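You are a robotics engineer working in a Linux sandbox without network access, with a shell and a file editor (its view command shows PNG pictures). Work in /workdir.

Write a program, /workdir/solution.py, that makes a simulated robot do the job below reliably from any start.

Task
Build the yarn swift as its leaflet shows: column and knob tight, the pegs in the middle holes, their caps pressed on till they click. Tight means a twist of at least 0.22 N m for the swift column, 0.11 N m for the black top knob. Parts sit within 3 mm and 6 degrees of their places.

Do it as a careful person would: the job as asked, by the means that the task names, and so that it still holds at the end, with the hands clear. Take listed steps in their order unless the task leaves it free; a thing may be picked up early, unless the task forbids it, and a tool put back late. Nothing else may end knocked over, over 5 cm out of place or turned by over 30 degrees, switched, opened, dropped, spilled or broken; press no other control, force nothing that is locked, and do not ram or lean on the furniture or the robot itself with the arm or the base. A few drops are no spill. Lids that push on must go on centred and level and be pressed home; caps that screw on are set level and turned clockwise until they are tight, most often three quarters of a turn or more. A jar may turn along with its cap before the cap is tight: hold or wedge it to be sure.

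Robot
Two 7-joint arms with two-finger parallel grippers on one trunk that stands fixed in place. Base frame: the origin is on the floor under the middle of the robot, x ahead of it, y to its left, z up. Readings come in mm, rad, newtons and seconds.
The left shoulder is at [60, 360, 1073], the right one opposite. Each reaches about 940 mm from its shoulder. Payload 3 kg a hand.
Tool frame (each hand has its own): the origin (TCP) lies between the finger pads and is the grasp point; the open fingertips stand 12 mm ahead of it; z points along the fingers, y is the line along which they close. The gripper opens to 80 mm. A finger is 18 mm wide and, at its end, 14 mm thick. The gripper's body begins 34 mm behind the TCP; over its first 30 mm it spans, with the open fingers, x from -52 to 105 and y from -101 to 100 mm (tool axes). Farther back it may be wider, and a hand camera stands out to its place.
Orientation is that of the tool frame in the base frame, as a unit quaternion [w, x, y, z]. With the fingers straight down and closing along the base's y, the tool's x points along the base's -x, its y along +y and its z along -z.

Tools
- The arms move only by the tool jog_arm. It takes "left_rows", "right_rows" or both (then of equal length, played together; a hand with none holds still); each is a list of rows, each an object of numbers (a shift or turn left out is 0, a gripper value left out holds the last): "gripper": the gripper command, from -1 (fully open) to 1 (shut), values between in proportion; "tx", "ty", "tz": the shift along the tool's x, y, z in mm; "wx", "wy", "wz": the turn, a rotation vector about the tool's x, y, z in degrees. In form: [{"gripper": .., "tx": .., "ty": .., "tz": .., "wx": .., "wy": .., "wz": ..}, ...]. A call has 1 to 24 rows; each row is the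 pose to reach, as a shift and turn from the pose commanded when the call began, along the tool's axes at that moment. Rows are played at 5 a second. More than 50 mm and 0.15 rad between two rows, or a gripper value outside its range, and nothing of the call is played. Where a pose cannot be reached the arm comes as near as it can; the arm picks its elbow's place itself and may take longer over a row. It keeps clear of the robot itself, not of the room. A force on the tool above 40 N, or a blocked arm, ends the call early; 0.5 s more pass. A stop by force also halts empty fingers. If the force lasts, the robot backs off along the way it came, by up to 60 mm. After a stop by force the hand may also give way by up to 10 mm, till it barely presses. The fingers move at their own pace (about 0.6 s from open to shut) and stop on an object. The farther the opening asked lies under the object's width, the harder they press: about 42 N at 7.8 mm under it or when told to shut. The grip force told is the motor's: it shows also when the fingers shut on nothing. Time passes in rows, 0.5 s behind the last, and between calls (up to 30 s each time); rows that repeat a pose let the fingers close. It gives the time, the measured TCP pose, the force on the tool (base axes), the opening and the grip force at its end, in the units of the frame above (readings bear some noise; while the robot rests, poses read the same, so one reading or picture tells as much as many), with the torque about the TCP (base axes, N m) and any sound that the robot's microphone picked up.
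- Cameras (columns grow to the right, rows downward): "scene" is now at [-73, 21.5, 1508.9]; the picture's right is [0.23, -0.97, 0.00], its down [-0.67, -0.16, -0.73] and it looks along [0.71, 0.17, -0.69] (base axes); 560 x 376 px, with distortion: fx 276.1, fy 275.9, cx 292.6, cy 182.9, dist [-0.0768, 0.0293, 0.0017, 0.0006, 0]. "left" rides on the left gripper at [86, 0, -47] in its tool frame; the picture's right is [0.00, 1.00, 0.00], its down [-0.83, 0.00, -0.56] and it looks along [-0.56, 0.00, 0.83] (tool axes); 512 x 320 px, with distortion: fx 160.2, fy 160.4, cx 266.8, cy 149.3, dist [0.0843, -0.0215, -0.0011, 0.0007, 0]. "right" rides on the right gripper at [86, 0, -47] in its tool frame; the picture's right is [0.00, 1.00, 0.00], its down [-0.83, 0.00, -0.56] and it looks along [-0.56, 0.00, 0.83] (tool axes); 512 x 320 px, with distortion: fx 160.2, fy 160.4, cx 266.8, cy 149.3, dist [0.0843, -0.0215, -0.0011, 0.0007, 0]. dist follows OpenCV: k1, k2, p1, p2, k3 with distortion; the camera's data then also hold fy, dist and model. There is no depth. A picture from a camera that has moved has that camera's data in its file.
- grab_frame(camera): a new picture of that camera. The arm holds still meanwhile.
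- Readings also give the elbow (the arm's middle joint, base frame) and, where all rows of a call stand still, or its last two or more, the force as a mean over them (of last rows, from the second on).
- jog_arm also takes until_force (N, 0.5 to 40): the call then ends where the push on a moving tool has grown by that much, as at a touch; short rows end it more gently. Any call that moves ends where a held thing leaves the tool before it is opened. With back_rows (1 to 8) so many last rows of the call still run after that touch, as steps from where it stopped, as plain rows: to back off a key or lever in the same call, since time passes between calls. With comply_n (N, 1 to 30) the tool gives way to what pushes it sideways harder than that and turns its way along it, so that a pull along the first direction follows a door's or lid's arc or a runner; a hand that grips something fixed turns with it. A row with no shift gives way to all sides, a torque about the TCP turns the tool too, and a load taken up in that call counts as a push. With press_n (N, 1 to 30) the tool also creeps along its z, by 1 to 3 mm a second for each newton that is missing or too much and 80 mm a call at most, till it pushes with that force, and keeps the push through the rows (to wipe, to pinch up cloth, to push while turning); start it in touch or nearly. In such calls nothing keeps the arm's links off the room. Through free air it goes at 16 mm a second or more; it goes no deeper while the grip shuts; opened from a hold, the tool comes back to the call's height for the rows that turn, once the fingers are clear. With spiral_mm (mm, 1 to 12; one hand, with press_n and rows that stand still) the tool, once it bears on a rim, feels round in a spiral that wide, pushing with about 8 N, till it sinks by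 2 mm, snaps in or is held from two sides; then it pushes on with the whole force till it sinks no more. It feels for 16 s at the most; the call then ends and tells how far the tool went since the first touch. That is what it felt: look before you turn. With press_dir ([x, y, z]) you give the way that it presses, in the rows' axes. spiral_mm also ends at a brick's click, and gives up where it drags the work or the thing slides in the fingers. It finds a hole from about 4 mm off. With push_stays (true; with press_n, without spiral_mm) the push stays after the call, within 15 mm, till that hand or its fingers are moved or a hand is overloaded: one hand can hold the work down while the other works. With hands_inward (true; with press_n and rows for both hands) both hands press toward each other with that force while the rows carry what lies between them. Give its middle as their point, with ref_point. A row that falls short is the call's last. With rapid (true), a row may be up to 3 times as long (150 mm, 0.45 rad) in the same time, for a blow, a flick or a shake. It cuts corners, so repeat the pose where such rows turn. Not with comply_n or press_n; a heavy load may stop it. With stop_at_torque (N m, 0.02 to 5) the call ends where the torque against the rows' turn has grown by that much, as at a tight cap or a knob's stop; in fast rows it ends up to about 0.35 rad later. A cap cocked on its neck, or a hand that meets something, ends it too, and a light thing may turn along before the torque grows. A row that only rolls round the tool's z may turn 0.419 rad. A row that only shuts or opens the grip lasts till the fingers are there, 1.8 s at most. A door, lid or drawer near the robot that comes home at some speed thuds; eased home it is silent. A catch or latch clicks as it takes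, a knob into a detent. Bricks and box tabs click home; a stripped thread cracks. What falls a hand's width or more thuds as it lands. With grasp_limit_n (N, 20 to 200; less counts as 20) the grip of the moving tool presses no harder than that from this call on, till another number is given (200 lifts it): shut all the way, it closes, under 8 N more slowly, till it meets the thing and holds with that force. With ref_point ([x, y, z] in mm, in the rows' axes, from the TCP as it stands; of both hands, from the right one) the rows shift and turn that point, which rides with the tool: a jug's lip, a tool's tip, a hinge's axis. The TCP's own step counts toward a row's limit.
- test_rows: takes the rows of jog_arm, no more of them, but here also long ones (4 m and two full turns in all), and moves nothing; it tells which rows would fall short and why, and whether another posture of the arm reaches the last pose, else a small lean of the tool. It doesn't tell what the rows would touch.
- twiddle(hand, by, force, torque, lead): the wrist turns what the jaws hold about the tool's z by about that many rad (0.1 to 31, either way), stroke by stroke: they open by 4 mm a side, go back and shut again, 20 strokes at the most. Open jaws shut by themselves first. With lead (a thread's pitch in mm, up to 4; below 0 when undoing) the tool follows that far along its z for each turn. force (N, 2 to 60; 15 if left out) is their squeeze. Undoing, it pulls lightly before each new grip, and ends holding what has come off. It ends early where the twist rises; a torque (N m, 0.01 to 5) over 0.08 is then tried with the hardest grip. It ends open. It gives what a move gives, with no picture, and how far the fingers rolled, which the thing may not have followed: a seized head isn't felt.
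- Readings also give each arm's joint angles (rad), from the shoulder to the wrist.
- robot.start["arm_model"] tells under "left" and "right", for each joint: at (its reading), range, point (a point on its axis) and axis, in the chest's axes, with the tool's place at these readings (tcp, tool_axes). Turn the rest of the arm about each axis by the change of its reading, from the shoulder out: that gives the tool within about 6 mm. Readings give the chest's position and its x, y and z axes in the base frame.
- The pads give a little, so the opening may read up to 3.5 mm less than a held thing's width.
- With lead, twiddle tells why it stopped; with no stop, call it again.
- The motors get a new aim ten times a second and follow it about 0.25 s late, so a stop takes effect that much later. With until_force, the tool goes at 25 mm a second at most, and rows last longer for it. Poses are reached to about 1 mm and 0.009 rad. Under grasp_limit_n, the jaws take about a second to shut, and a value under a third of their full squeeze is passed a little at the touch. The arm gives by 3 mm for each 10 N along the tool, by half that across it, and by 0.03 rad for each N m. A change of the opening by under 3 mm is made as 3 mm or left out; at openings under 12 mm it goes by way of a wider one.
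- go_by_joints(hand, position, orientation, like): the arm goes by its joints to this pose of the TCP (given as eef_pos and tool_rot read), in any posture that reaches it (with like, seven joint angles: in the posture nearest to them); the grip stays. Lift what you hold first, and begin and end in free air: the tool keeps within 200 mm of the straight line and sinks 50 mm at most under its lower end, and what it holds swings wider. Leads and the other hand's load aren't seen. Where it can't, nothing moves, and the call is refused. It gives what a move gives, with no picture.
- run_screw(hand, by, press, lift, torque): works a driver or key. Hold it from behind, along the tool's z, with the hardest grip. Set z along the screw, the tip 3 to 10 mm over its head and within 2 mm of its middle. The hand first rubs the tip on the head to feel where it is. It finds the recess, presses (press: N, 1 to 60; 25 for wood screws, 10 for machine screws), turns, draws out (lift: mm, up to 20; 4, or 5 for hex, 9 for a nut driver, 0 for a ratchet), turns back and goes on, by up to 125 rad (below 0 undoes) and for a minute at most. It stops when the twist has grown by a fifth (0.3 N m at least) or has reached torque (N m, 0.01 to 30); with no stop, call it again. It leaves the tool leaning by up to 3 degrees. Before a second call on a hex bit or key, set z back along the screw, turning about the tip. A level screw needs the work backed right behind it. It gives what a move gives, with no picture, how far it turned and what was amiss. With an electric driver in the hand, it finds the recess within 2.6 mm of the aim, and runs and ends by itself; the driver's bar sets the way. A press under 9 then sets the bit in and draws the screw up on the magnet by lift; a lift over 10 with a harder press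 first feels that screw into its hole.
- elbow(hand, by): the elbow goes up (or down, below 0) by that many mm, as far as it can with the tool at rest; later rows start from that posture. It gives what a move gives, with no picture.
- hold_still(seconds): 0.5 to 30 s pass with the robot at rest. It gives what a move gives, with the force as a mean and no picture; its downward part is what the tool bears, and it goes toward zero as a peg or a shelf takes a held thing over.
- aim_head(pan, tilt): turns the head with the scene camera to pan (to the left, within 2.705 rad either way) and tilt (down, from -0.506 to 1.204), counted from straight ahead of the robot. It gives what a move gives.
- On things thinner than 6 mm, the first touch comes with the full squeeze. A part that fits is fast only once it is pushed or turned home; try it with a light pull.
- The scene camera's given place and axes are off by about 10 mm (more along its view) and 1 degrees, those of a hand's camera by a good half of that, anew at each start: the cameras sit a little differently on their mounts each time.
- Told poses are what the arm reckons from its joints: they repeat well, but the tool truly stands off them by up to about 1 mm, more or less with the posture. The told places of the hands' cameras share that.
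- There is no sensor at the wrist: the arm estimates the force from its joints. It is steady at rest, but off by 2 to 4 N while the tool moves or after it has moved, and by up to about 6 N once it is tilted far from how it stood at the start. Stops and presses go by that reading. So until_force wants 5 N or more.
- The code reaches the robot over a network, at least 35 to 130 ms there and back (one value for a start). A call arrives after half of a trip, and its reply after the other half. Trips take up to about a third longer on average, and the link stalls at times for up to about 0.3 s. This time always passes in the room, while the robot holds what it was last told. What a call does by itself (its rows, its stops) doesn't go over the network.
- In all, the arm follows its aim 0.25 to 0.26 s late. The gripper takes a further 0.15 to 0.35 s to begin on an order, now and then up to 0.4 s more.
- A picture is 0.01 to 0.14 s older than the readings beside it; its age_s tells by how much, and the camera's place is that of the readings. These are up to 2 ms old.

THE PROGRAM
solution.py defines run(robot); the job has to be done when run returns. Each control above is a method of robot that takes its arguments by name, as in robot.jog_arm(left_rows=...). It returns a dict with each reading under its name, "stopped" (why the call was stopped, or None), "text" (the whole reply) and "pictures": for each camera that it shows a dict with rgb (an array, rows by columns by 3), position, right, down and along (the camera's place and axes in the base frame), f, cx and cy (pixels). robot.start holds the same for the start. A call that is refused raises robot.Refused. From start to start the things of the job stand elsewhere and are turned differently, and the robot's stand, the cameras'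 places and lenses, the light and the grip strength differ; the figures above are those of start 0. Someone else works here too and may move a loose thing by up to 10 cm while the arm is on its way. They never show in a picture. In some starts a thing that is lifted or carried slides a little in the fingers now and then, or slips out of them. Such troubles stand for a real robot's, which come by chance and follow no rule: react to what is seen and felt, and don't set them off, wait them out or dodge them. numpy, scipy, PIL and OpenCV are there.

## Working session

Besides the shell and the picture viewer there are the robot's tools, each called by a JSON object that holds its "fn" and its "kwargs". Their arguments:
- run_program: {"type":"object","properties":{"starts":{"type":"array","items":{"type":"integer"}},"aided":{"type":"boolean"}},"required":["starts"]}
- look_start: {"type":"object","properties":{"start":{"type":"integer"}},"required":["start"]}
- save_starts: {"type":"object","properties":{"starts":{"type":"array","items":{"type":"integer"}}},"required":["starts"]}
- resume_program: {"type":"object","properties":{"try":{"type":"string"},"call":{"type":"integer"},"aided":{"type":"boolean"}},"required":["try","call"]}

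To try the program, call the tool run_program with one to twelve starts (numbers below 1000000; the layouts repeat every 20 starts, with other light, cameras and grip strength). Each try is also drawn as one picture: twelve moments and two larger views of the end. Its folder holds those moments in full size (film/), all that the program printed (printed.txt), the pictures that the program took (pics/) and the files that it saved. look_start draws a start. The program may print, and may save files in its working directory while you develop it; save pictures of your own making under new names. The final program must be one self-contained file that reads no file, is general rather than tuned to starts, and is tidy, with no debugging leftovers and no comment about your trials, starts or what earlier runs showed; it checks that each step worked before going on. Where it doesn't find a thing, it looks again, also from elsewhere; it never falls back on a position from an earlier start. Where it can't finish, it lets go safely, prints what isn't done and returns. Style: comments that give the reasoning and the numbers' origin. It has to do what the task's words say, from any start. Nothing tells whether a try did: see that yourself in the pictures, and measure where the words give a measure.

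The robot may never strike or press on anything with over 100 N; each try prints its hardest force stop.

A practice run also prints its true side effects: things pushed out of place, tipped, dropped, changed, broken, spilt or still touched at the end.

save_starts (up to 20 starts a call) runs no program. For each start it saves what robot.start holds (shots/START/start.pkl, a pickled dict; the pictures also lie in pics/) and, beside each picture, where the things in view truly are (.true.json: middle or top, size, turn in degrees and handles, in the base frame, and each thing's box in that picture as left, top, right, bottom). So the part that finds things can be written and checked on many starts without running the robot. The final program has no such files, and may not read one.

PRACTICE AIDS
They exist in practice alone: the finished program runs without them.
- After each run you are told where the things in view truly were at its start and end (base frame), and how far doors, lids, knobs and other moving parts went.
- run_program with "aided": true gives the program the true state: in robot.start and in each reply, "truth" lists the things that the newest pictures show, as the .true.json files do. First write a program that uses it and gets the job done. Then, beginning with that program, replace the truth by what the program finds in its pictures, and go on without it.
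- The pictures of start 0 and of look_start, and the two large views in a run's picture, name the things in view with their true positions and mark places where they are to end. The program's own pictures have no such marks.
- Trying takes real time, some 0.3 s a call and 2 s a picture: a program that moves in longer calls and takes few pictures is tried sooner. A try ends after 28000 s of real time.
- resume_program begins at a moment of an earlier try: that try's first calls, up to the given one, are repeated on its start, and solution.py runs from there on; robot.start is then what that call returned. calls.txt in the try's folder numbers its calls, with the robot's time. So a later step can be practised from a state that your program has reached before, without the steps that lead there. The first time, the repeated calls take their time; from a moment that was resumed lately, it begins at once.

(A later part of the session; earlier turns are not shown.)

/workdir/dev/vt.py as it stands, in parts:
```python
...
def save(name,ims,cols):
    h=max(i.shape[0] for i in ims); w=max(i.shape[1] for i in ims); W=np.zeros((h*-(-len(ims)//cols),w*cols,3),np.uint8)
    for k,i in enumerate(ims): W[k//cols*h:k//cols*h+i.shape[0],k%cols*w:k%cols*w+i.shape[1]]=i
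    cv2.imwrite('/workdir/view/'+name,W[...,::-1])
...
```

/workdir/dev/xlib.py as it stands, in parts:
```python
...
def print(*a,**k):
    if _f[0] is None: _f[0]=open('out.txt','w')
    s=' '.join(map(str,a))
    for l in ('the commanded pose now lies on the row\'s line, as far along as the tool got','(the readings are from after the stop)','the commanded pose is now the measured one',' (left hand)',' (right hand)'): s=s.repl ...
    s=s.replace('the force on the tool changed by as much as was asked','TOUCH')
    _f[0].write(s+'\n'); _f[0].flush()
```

{"fn": "run_program", "kwargs": {"starts": [1024,1025,1026,1027,1028,1029,1030,1031,1032,1033]}}

```text
start 1024: the program ran to its end; ended at 1129 s after 798 calls; force stops 0; side effects: none; picture: runs/071_start1024/film.png
truly, at the start (base frame, mm): studded swift foot middle [631.0, 14.0, 762.0], turned 176.0 degrees; cross foot middle [477.0, -50.0, 756.0], turned -43.0 degrees; white bearing ring middle [768.0, 234.0, 748.0], turned 56.0 degrees; brass washer middle [814.0, 205.0, 747.0], turned 65.0 degrees; pale swift arm middle [718.0, 131.0, 755.0], turned -45.0 degrees; dark swift arm middle [760.0, 173.0, 755.0], turned -45.0 degrees; skein peg middle [369.0, -48.0, 791.0], turned -137.0 degrees; skein peg middle [398.0, -79.0, 791.0], turned -137.0 degrees; skein peg middle [426.0, -110.0, 791.0], turned -137.0 degrees; skein peg middle [455.0, -141.0, 791.0], turned -137.0 degrees; swift column middle [413.0, -178.0, 785.0], turned 9.0 degrees; black top knob middle [465.0, -228.0, 757.0], turned 62.0 degrees; green peg cap middle [289.0, -112.0, 754.0], turned 61.0 degrees; green peg cap middle [339.0, -156.0, 754.0], turned 154.0 degrees; green peg cap middle [498.0, -315.0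, 754.0], turned 59.0 degrees; green peg cap middle [581.0, -184.0, 754.0], turned -105.0 degrees
truly, at the end (base frame, mm): studded swift foot middle [626.0, 16.0, 762.0], turned 179.0 degrees; cross foot middle [625.0, 17.0, 756.0], turned -90.0 degrees; brass washer middle [626.0, 17.0, 835.0], turned -58.0 degrees; pale swift arm middle [626.0, 17.0, 823.0], turned 179.0 degrees; dark swift arm middle [626.0, 17.0, 823.0], turned -91.0 degrees; skein peg middle [624.0, -99.0, 861.0], turned -138.0 degrees; skein peg middle [511.0, 18.0, 861.0], turned -75.0 degrees; skein peg middle [628.0, 132.0, 861.0], turned -170.0 degrees; skein peg middle [741.0, 15.0, 861.0], turned -63.0 degrees; swift column middle [626.0, 16.0, 807.0], turned 96.0 degrees; black top knob middle [626.0, 16.0, 851.0], turned -102.0 degrees; green peg cap middle [511.0, 18.0, 902.0], turned 168.0 degrees; green peg cap middle [628.0, 132.0, 902.0], turned 162.0 degrees; green peg cap middle [741.0, 15.0, 902.0], turned 6.0 degrees; green peg cap middle [624.0, -99.0, 902.0], turned 162.0 degrees
The column takes a twist of 0.37 N m.
The black knob takes a twist of 0.27 N m.
The yarn swift is built.

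start 1025: the program ran to its end; ended at 1464 s after 967 calls; force stops 1, the hardest at 40 N; side effects: none; picture: runs/071_start1025/film.png
truly, at the start (base frame, mm): studded swift foot middle [685.0, 63.0, 762.0], turned -179.0 degrees; cross foot middle [676.0, -90.0, 756.0], turned 25.0 degrees; white bearing ring middle [716.0, 122.0, 748.0], turned 158.0 degrees; brass washer middle [637.0, 142.0, 747.0], turned 4.0 degrees; pale swift arm middle [715.0, 200.0, 755.0], turned 0.0 degrees; dark swift arm middle [790.0, 300.0, 755.0], turned 5.0 degrees; skein peg middle [581.0, -190.0, 791.0], turned -95.0 degrees; skein peg middle [622.0, -194.0, 791.0], turned -95.0 degrees; skein peg middle [664.0, -198.0, 791.0], turned -95.0 degrees; skein peg middle [706.0, -202.0, 791.0], turned -95.0 degrees; swift column middle [789.0, -196.0, 785.0], turned 123.0 degrees; black top knob middle [895.0, -214.0, 757.0], turned -157.0 degrees; green peg cap middle [589.0, -294.0, 754.0], turned -51.0 degrees; green peg cap middle [656.0, -273.0, 754.0], turned 174.0 degrees; green peg cap middle [733.0, -286.0, 754.0], turned -170.0 degrees; green peg cap middle [844.0, -40.0, 754.0], turned 131.0 degrees
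truly, at the end (base frame, mm): studded swift foot middle [658.0, 20.0, 762.0], turned 28.0 degrees; cross foot middle [658.0, 19.0, 756.0], turned 118.0 degrees; brass washer middle [657.0, 20.0, 835.0], turned -7.0 degrees; pale swift arm middle [657.0, 20.0, 823.0], turned -151.0 degrees; dark swift arm middle [657.0, 20.0, 823.0], turned -61.0 degrees; skein peg middle [713.0, -81.0, 861.0], turned -60.0 degrees; skein peg middle [758.0, 75.0, 861.0], turned 132.0 degrees; skein peg middle [556.0, -36.0, 861.0], turned -77.0 degrees; skein peg middle [602.0, 121.0, 861.0], turned -2.0 degrees; swift column middle [658.0, 20.0, 807.0], turned -92.0 degrees; black top knob middle [658.0, 20.0, 851.0], turned 38.0 degrees; green peg cap middle [556.0, -36.0, 902.0], turned -69.0 degrees; green peg cap middle [602.0, 121.0, 902.0], turned -130.0 degrees; green peg cap middle [713.0, -81.0, 902.0], turned -98.0 degrees; green peg cap middle [758.0, 75.0, 902.0], turned 67.0 degrees; blue tension roller middle [540.0, 479.0, 757.0], turned -90.0 degrees
The column takes a twist of 0.37 N m.
Trouble: the dark arm doesn't go flush.
Trouble: the dark arm doesn't show where it should be.
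Trouble: the dark arm doesn't go flush.
The black knob takes a twist of 0.29 N m.
The yarn swift is built.

start 1026: the program ran to its end; ended at 1100 s after 775 calls; force stops 0; side effects: none; picture: runs/071_start1026/film.png
truly, at the start (base frame, mm): studded swift foot middle [621.0, 244.0, 762.0], turned -112.0 degrees; cross foot middle [651.0, 46.0, 756.0], turned 2.0 degrees; white bearing ring middle [751.0, 173.0, 748.0], turned 9.0 degrees; brass washer middle [523.0, 150.0, 747.0], turned -179.0 degrees; pale swift arm middle [665.0, 400.0, 755.0], turned 0.0 degrees; dark swift arm middle [648.0, 452.0, 755.0], turned -4.0 degrees; skein peg middle [532.0, -7.0, 791.0], turned -90.0 degrees; skein peg middle [574.0, -7.0, 791.0], turned -90.0 degrees; skein peg middle [616.0, -7.0, 791.0], turned -90.0 degrees; skein peg middle [658.0, -7.0, 791.0], turned -90.0 degrees; swift column middle [786.0, 314.0, 785.0], turned -133.0 degrees; black top knob middle [758.0, 235.0, 757.0], turned -28.0 degrees; green peg cap middle [517.0, 228.0, 754.0], turned -42.0 degrees; green peg cap middle [516.0, -65.0, 754.0], turned -82.0 degrees; green peg cap middle [769.0, -74.0, 754.0], turned 59.0 degrees; green peg cap middle [818.0, -96.0, 754.0], turned -134.0 degrees
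truly, at the end (base frame, mm): studded swift foot middle [647.0, 194.0, 762.0], turned -137.0 degrees; cross foot middle [647.0, 195.0, 756.0], turned -46.0 degrees; brass washer middle [647.0, 195.0, 835.0], turned 164.0 degrees; pale swift arm middle [647.0, 195.0, 823.0], turned -136.0 degrees; dark swift arm middle [647.0, 195.0, 823.0], turned -46.0 degrees; skein peg middle [726.0, 112.0, 861.0], turned -47.0 degrees; skein peg middle [564.0, 115.0, 861.0], turned 149.0 degrees; skein peg middle [567.0, 277.0, 861.0], turned -119.0 degrees; skein peg middle [729.0, 275.0, 861.0], turned 162.0 degrees; swift column middle [647.0, 194.0, 807.0], turned -66.0 degrees; black top knob middle [647.0, 194.0, 851.0], turned 120.0 degrees; green peg cap middle [726.0, 112.0, 902.0], turned -118.0 degrees; green peg cap middle [729.0, 275.0, 902.0], turned -130.0 degrees; green peg cap middle [564.0, 115.0, 902.0], turned 43.0 degrees; green peg cap middle [567.0, 277.0, 902.0], turned -86.0 degrees; black end cap middle [498.0, 623.0, 751.0], turned -90.0 degrees
The column takes a twist of 0.38 N m.
The black knob takes a twist of 0.28 N m.
The yarn swift is built.

start 1027: the program ran to its end; ended at 1072 s after 751 calls; force stops 0; side effects: none; picture: runs/071_start1027/film.png
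truly, at the start (base frame, mm): studded swift foot middle [614.0, 221.0, 762.0], turned -168.0 degrees; cross foot middle [603.0, 99.0, 756.0], turned 19.0 degrees; white bearing ring middle [615.0, 311.0, 748.0], turned 94.0 degrees; brass washer middle [537.0, 314.0, 747.0], turned 134.0 degrees; pale swift arm middle [654.0, 404.0, 755.0], turned -2.0 degrees; dark swift arm middle [749.0, 480.0, 755.0], turned 6.0 degrees; skein peg middle [548.0, 0.0, 791.0], turned -110.0 degrees; skein peg middle [587.0, -15.0, 791.0], turned -110.0 degrees; skein peg middle [627.0, -29.0, 791.0], turned -110.0 degrees; skein peg middle [666.0, -44.0, 791.0], turned -110.0 degrees; swift column middle [784.0, 141.0, 785.0], turned -132.0 degrees; black top knob middle [885.0, -29.0, 757.0], turned -117.0 degrees; green peg cap middle [485.0, -86.0, 754.0], turned -129.0 degrees; green peg cap middle [656.0, -100.0, 754.0], turned 86.0 degrees; green peg cap middle [784.0, 50.0, 754.0], turned 138.0 degrees; green peg cap middle [724.0, -90.0, 754.0], turned -37.0 degrees
truly, at the end (base frame, mm): studded swift foot middle [648.0, 213.0, 762.0], turned 162.0 degrees; cross foot middle [648.0, 213.0, 756.0], turned -107.0 degrees; brass washer middle [648.0, 213.0, 835.0], turned 167.0 degrees; pale swift arm middle [648.0, 213.0, 823.0], turned -16.0 degrees; dark swift arm middle [648.0, 213.0, 823.0], turned -108.0 degrees; skein peg middle [683.0, 322.0, 861.0], turned -135.0 degrees; skein peg middle [759.0, 181.0, 861.0], turned -75.0 degrees; skein peg middle [613.0, 103.0, 861.0], turned 178.0 degrees; skein peg middle [537.0, 244.0, 861.0], turned -81.0 degrees; swift column middle [648.0, 213.0, 807.0], turned -68.0 degrees; black top knob middle [648.0, 213.0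, 851.0], turned -132.0 degrees; green peg cap middle [613.0, 103.0, 902.0], turned -147.0 degrees; green peg cap middle [759.0, 181.0, 902.0], turned 162.0 degrees; green peg cap middle [683.0, 322.0, 902.0], turned 17.0 degrees; green peg cap middle [537.0, 244.0, 902.0], turned 65.0 degrees; black end cap middle [498.0, 623.0, 751.0], turned -90.0 degrees
The column takes a twist of 0.62 N m.
The black knob takes a twist of 0.35 N m.
The yarn swift is built.

start 1028: the program ran to its end; ended at 1245 s after 837 calls; force stops 0; side effects: none; picture: runs/071_start1028/film.png
truly, at the start (base frame, mm): studded swift foot middle [760.0, 73.0, 762.0], turned -138.0 degrees; cross foot middle [634.0, -41.0, 756.0], turned -46.0 degrees; white bearing ring middle [674.0, 153.0, 748.0], turned 137.0 degrees; brass washer middle [634.0, 190.0, 747.0], turned -159.0 degrees; pale swift arm middle [867.0, 212.0, 755.0], turned -46.0 degrees; dark swift arm middle [930.0, 266.0, 755.0], turned -34.0 degrees; skein peg middle [503.0, -9.0, 791.0], turned -130.0 degrees; skein peg middle [535.0, -36.0, 791.0], turned -130.0 degrees; skein peg middle [568.0, -63.0, 791.0], turned -130.0 degrees; skein peg middle [600.0, -90.0, 791.0], turned -130.0 degrees; swift column middle [717.0, -261.0, 785.0], turned -154.0 degrees; black top knob middle [542.0, -167.0, 757.0], turned 67.0 degrees; green peg cap middle [582.0, 104.0, 754.0], turned 91.0 degrees; green peg cap middle [430.0, -3.0, 754.0], turned -164.0 degrees; green peg cap middle [754.0, -22.0, 754.0], turned -10.0 degrees; green peg cap middle [660.0, -165.0, 754.0], turned 19.0 degrees
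truly, at the end (base frame, mm): studded swift foot middle [643.0, 75.0, 762.0], turned -76.0 degrees; cross foot middle [643.0, 75.0, 756.0], turned -166.0 degrees; brass washer middle [643.0, 75.0, 835.0], turned -161.0 degrees; pale swift arm middle [643.0, 75.0, 823.0], turned -75.0 degrees; dark swift arm middle [643.0, 76.0, 823.0], turned 15.0 degrees; skein peg middle [754.0, 106.0, 861.0], turned 60.0 degrees; skein peg middle [673.0, -36.0, 861.0], turned -158.0 degrees; skein peg middle [532.0, 45.0, 861.0], turned 89.0 degrees; skein peg middle [614.0, 186.0, 861.0], turned 150.0 degrees; swift column middle [643.0, 75.0, 807.0], turned 95.0 degrees; black top knob middle [643.0, 75.0, 851.0], turned 110.0 degrees; green peg cap middle [754.0, 106.0, 902.0], turned -178.0 degrees; green peg cap middle [532.0, 45.0, 902.0], turned 1.0 degrees; green peg cap middle [673.0, -36.0, 902.0], turned 134.0 degrees; green peg cap middle [614.0, 186.0, 902.0], turned 154.0 degrees
The column takes a twist of 0.43 N m.
The black knob takes a twist of 0.30 N m.
The yarn swift is built.

start 1029: the program ran to its end; ended at 1259 s after 813 calls; force stops 0; side effects: none; picture: runs/071_start1029/film.png
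truly, at the start (base frame, mm): studded swift foot middle [647.0, 127.0, 762.0], turned 37.0 degrees; cross foot middle [738.0, -89.0, 756.0], turned -2.0 degrees; white bearing ring middle [825.0, 112.0, 748.0], turned 162.0 degrees; brass washer middle [817.0, 185.0, 747.0], turned -150.0 degrees; pale swift arm middle [710.0, 252.0, 755.0], turned 0.0 degrees; dark swift arm middle [704.0, 322.0, 755.0], turned -9.0 degrees; skein peg middle [613.0, -185.0, 791.0], turned -75.0 degrees; skein peg middle [654.0, -174.0, 791.0], turned -75.0 degrees; skein peg middle [694.0, -163.0, 791.0], turned -75.0 degrees; skein peg middle [735.0, -152.0, 791.0], turned -75.0 degrees; swift column middle [747.0, -7.0, 785.0], turned -81.0 degrees; black top knob middle [812.0, -151.0, 757.0], turned 70.0 degrees; green peg cap middle [595.0, -37.0, 754.0], turned -15.0 degrees; green peg cap middle [653.0, -239.0, 754.0], turned 83.0 degrees; green peg cap middle [929.0, -205.0, 754.0], turned 96.0 degrees; green peg cap middle [858.0, -229.0, 754.0], turned -119.0 degrees
truly, at the end (base frame, mm): studded swift foot middle [652.0, 42.0, 762.0], turned -167.0 degrees; cross foot middle [652.0, 42.0, 756.0], turned -76.0 degrees; brass washer middle [652.0, 42.0, 835.0], turned 118.0 degrees; pale swift arm middle [652.0, 42.0, 823.0], turned 14.0 degrees; dark swift arm middle [652.0, 42.0, 823.0], turned -76.0 degrees; skein peg middle [763.0, 70.0, 861.0], turned 90.0 degrees; skein peg middle [624.0, 154.0, 861.0], turned -16.0 degrees; skein peg middle [540.0, 14.0, 861.0], turned -121.0 degrees; skein peg middle [679.0, -69.0, 861.0], turned -58.0 degrees; swift column middle [652.0, 42.0, 807.0], turned 32.0 degrees; black top knob middle [652.0, 42.0, 851.0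], turned -111.0 degrees; green peg cap middle [763.0, 70.0, 902.0], turned 45.0 degrees; green peg cap middle [624.0, 154.0, 902.0], turned 127.0 degrees; green peg cap middle [679.0, -69.0, 902.0], turned 157.0 degrees; green peg cap middle [540.0, 14.0, 902.0], turned 164.0 degrees; blue tension roller middle [540.0, 529.0, 757.0], turned -90.0 degrees
The column takes a twist of 0.44 N m.
The black knob takes a twist of 0.30 N m.
The yarn swift is built.

start 1030: the program ran to its end; ended at 1237 s after 810 calls; force stops 0; side effects: none; picture: runs/071_start1030/film.png
truly, at the start (base frame, mm): studded swift foot middle [715.0, 125.0, 762.0], turned -90.0 degrees; cross foot middle [666.0, -43.0, 756.0], turned -173.0 degrees; white bearing ring middle [643.0, 60.0, 748.0], turned 11.0 degrees; brass washer middle [641.0, 225.0, 747.0], turned -99.0 degrees; pale swift arm middle [699.0, 302.0, 755.0], turned -5.0 degrees; dark swift arm middle [725.0, 373.0, 755.0], turned 4.0 degrees; skein peg middle [577.0, -115.0, 791.0], turned -88.0 degrees; skein peg middle [619.0, -114.0, 791.0], turned -88.0 degrees; skein peg middle [661.0, -113.0, 791.0], turned -88.0 degrees; skein peg middle [703.0, -112.0, 791.0], turned -88.0 degrees; swift column middle [765.0, -136.0, 785.0], turned 121.0 degrees; black top knob middle [879.0, -175.0, 757.0], turned 73.0 degrees; green peg cap middle [561.0, -191.0, 754.0], turned 45.0 degrees; green peg cap middle [620.0, -187.0, 754.0], turned -95.0 degrees; green peg cap middle [813.0, -192.0, 754.0], turned 67.0 degrees; green peg cap middle [772.0, 108.0, 754.0], turned -51.0 degrees
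truly, at the end (base frame, mm): studded swift foot middle [651.0, 141.0, 762.0], turned -141.0 degrees; cross foot middle [651.0, 141.0, 756.0], turned -50.0 degrees; brass washer middle [651.0, 141.0, 835.0], turned 180.0 degrees; pale swift arm middle [651.0, 141.0, 823.0], turned -140.0 degrees; dark swift arm middle [651.0, 141.0, 823.0], turned -52.0 degrees; skein peg middle [722.0, 52.0, 861.0], turned -47.0 degrees; skein peg middle [563.0, 67.0, 861.0], turned 161.0 degrees; skein peg middle [579.0, 231.0, 861.0], turned -113.0 degrees; skein peg middle [739.0, 215.0, 861.0], turned 152.0 degrees; swift column middle [651.0, 141.0, 807.0], turned -102.0 degrees; black top knob middle [651.0, 141.0, 851.0], turned -156.0 degrees; green peg cap middle [579.0, 231.0, 902.0], turned 85.0 degrees; green peg cap middle [739.0, 215.0, 902.0], turned -147.0 degrees; green peg cap middle [563.0, 67.0, 902.0], turned 48.0 degrees; green peg cap middle [722.0, 52.0, 902.0], turned 142.0 degrees; black end cap middle [548.0, 523.0, 751.0], turned -90.0 degrees
The column takes a twist of 0.45 N m.
The black knob takes a twist of 0.38 N m.
The yarn swift is built.

start 1031: the program ran to its end; ended at 1248 s after 838 calls; force stops 0; side effects: none; picture: runs/071_start1031/film.png
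truly, at the start (base frame, mm): studded swift foot middle [646.0, 178.0, 762.0], turned -122.0 degrees; cross foot middle [611.0, -29.0, 756.0], turned -47.0 degrees; white bearing ring middle [786.0, 57.0, 748.0], turned -150.0 degrees; brass washer middle [765.0, -2.0, 747.0], turned -57.0 degrees; pale swift arm middle [846.0, 211.0, 755.0], turned -48.0 degrees; dark swift arm middle [911.0, 268.0, 755.0], turned -53.0 degrees; skein peg middle [503.0, -1.0, 791.0], turned -137.0 degrees; skein peg middle [532.0, -32.0, 791.0], turned -137.0 degrees; skein peg middle [561.0, -62.0, 791.0], turned -137.0 degrees; skein peg middle [589.0, -93.0, 791.0], turned -137.0 degrees; swift column middle [725.0, -275.0, 785.0], turned 138.0 degrees; black top knob middle [667.0, -232.0, 757.0], turned -127.0 degrees; green peg cap middle [443.0, -48.0, 754.0], turned 149.0 degrees; green peg cap middle [483.0, -108.0, 754.0], turned -108.0 degrees; green peg cap middle [693.0, 63.0, 754.0], turned -157.0 degrees; green peg cap middle [567.0, -170.0, 754.0], turned -128.0 degrees
truly, at the end (base frame, mm): studded swift foot middle [662.0, 112.0, 762.0], turned -1.0 degrees; cross foot middle [662.0, 112.0, 756.0], turned -91.0 degrees; brass washer middle [662.0, 112.0, 835.0], turned -91.0 degrees; pale swift arm middle [662.0, 112.0, 823.0], turned -1.0 degrees; dark swift arm middle [662.0, 112.0, 823.0], turned -92.0 degrees; skein peg middle [659.0, -3.0, 861.0], turned -165.0 degrees; skein peg middle [547.0, 115.0, 861.0], turned -61.0 degrees; skein peg middle [665.0, 227.0, 861.0], turned -152.0 degrees; skein peg middle [777.0, 110.0, 861.0], turned -62.0 degrees; swift column middle [662.0, 112.0, 807.0], turned -93.0 degrees; black top knob middle [662.0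, 112.0, 851.0], turned 112.0 degrees; green peg cap middle [547.0, 115.0, 902.0], turned -123.0 degrees; green peg cap middle [665.0, 227.0, 902.0], turned -109.0 degrees; green peg cap middle [659.0, -3.0, 902.0], turned -98.0 degrees; green peg cap middle [777.0, 110.0, 902.0], turned -39.0 degrees
Trouble: the pale arm doesn't show where it should be.
The column takes a twist of 0.46 N m.
The black knob takes a twist of 0.34 N m.
The yarn swift is built.

start 1032: the program ran to its end; ended at 1256 s after 830 calls; force stops 0; side effects: none; picture: runs/071_start1032/film.png
truly, at the start (base frame, mm): studded swift foot middle [687.0, 10.0, 762.0], turned -99.0 degrees; cross foot middle [660.0, -149.0, 756.0], turned -2.0 degrees; white bearing ring middle [565.0, 24.0, 748.0], turned 41.0 degrees; brass washer middle [747.0, 319.0, 747.0], turned 146.0 degrees; pale swift arm middle [714.0, 199.0, 755.0], turned 6.0 degrees; dark swift arm middle [706.0, 264.0, 755.0], turned 2.0 degrees; skein peg middle [582.0, -207.0, 791.0], turned -90.0 degrees; skein peg middle [624.0, -207.0, 791.0], turned -90.0 degrees; skein peg middle [666.0, -207.0, 791.0], turned -90.0 degrees; skein peg middle [708.0, -207.0, 791.0], turned -90.0 degrees; swift column middle [718.0, -282.0, 785.0], turned -78.0 degrees; black top knob middle [761.0, -82.0, 757.0], turned -76.0 degrees; green peg cap middle [554.0, -277.0, 754.0], turned -9.0 degrees; green peg cap middle [615.0, -264.0, 754.0], turned -74.0 degrees; green peg cap middle [845.0, -85.0, 754.0], turned 19.0 degrees; green peg cap middle [846.0, -227.0, 754.0], turned -161.0 degrees
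truly, at the end (base frame, mm): studded swift foot middle [685.0, 41.0, 762.0], turned -123.0 degrees; cross foot middle [685.0, 41.0, 756.0], turned 147.0 degrees; brass washer middle [685.0, 41.0, 835.0], turned -6.0 degrees; pale swift arm middle [685.0, 41.0, 823.0], turned -121.0 degrees; dark swift arm middle [684.0, 41.0, 823.0], turned -31.0 degrees; skein peg middle [745.0, 139.0, 861.0], turned -64.0 degrees; skein peg middle [586.0, 101.0, 861.0], turned -92.0 degrees; skein peg middle [625.0, -57.0, 861.0], turned -62.0 degrees; skein peg middle [783.0, -19.0, 861.0], turned -1.0 degrees; swift column middle [685.0, 41.0, 807.0], turned 74.0 degrees; black top knob middle [685.0, 41.0, 851.0], turned 14.0 degrees; green peg cap middle [625.0, -57.0, 902.0], turned -11.0 degrees; green peg cap middle [586.0, 101.0, 902.0], turned 13.0 degrees; green peg cap middle [745.0, 139.0, 902.0], turned -87.0 degrees; green peg cap middle [783.0, -19.0, 902.0], turned -56.0 degrees; blue tension roller middle [540.0, 479.0, 757.0], turned -90.0 degrees
The column takes a twist of 0.40 N m.
The black knob takes a twist of 0.29 N m.
The yarn swift is built.

start 1033: the program ran to its end; ended at 1191 s after 815 calls; force stops 0; side effects: none; picture: runs/071_start1033/film.png
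truly, at the start (base frame, mm): studded swift foot middle [670.0, 110.0, 762.0], turned -176.0 degrees; cross foot middle [744.0, 29.0, 756.0], turned -5.0 degrees; white bearing ring middle [712.0, 185.0, 748.0], turned 65.0 degrees; brass washer middle [605.0, -40.0, 747.0], turned 70.0 degrees; pale swift arm middle [699.0, 266.0, 755.0], turned 1.0 degrees; dark swift arm middle [712.0, 328.0, 755.0], turned -2.0 degrees; skein peg middle [597.0, -139.0, 791.0], turned -69.0 degrees; skein peg middle [637.0, -124.0, 791.0], turned -69.0 degrees; skein peg middle [676.0, -108.0, 791.0], turned -69.0 degrees; skein peg middle [715.0, -93.0, 791.0], turned -69.0 degrees; swift column middle [794.0, -42.0, 785.0], turned 145.0 degrees; black top knob middle [780.0, -129.0, 757.0], turned -111.0 degrees; green peg cap middle [533.0, -14.0, 754.0], turned 5.0 degrees; green peg cap middle [673.0, -197.0, 754.0], turned -114.0 degrees; green peg cap middle [895.0, -225.0, 754.0], turned -136.0 degrees; green peg cap middle [842.0, -184.0, 754.0], turned 115.0 degrees
truly, at the end (base frame, mm): studded swift foot middle [670.0, 109.0, 762.0], turned -167.0 degrees; cross foot middle [670.0, 109.0, 756.0], turned -77.0 degrees; brass washer middle [669.0, 109.0, 835.0], turned 70.0 degrees; pale swift arm middle [669.0, 109.0, 823.0], turned 15.0 degrees; dark swift arm middle [669.0, 109.0, 823.0], turned -77.0 degrees; skein peg middle [696.0, -3.0, 861.0], turned -87.0 degrees; skein peg middle [558.0, 81.0, 861.0], turned -25.0 degrees; skein peg middle [643.0, 222.0, 861.0], turned 178.0 degrees; skein peg middle [780.0, 138.0, 861.0], turned -178.0 degrees; swift column middle [670.0, 109.0, 807.0], turned 6.0 degrees; black top knob middle [670.0, 109.0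, 851.0], turned -9.0 degrees; green peg cap middle [780.0, 138.0, 902.0], turned 98.0 degrees; green peg cap middle [558.0, 81.0, 902.0], turned 98.0 degrees; green peg cap middle [643.0, 222.0, 902.0], turned -119.0 degrees; green peg cap middle [696.0, -3.0, 902.0], turned -84.0 degrees; blue tension roller middle [540.0, 529.0, 757.0], turned -90.0 degrees
The column takes a twist of 0.39 N m.
Trouble: the left hand was stopped: stopped in row 1 (left hand): the held thing left the tool; the commanded pose is now the measured one.
The black knob takes a twist of 0.33 N m.
The yarn swift is built.
```

```bash
cd /workdir && python - <<'EOF'
from PIL import Image
import glob
ims=[]
for s in range(1024,1034):
    im=Image.open(f'runs/071_start{s}/film.png').convert('RGB'); w,h=im.size
    ims.append(im)
print(ims[0].size)
w,h=ims[0].size
ims[1].resize((w*3//4,h*3//4)).save('/tmp/f.png')
EOF
```

```text
(1280, 1000)
```

View /tmp/f.png

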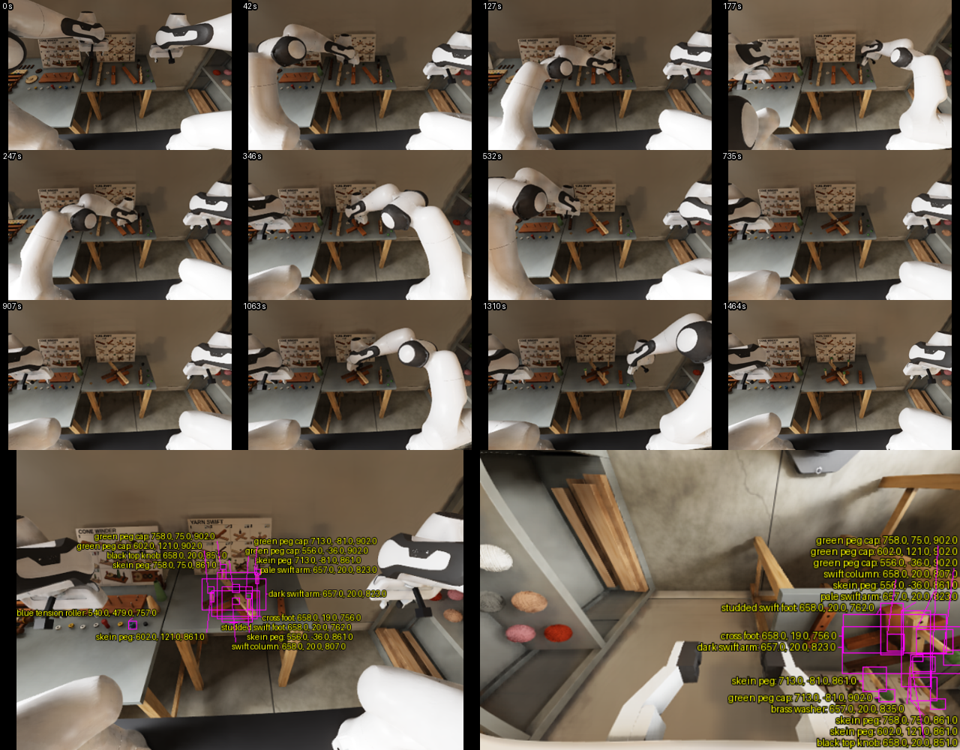

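```bash
cd /workdir; cmp solution.py dev/sol.py && cmp solution.py runs/071_start1024/solution.py && echo same; wc solution.py; ps aux | grep -c "[p]ython"; ps aux | grep "[p]ython" | head
```

```text
same
  2958  18825 149439 solution.py
1
```

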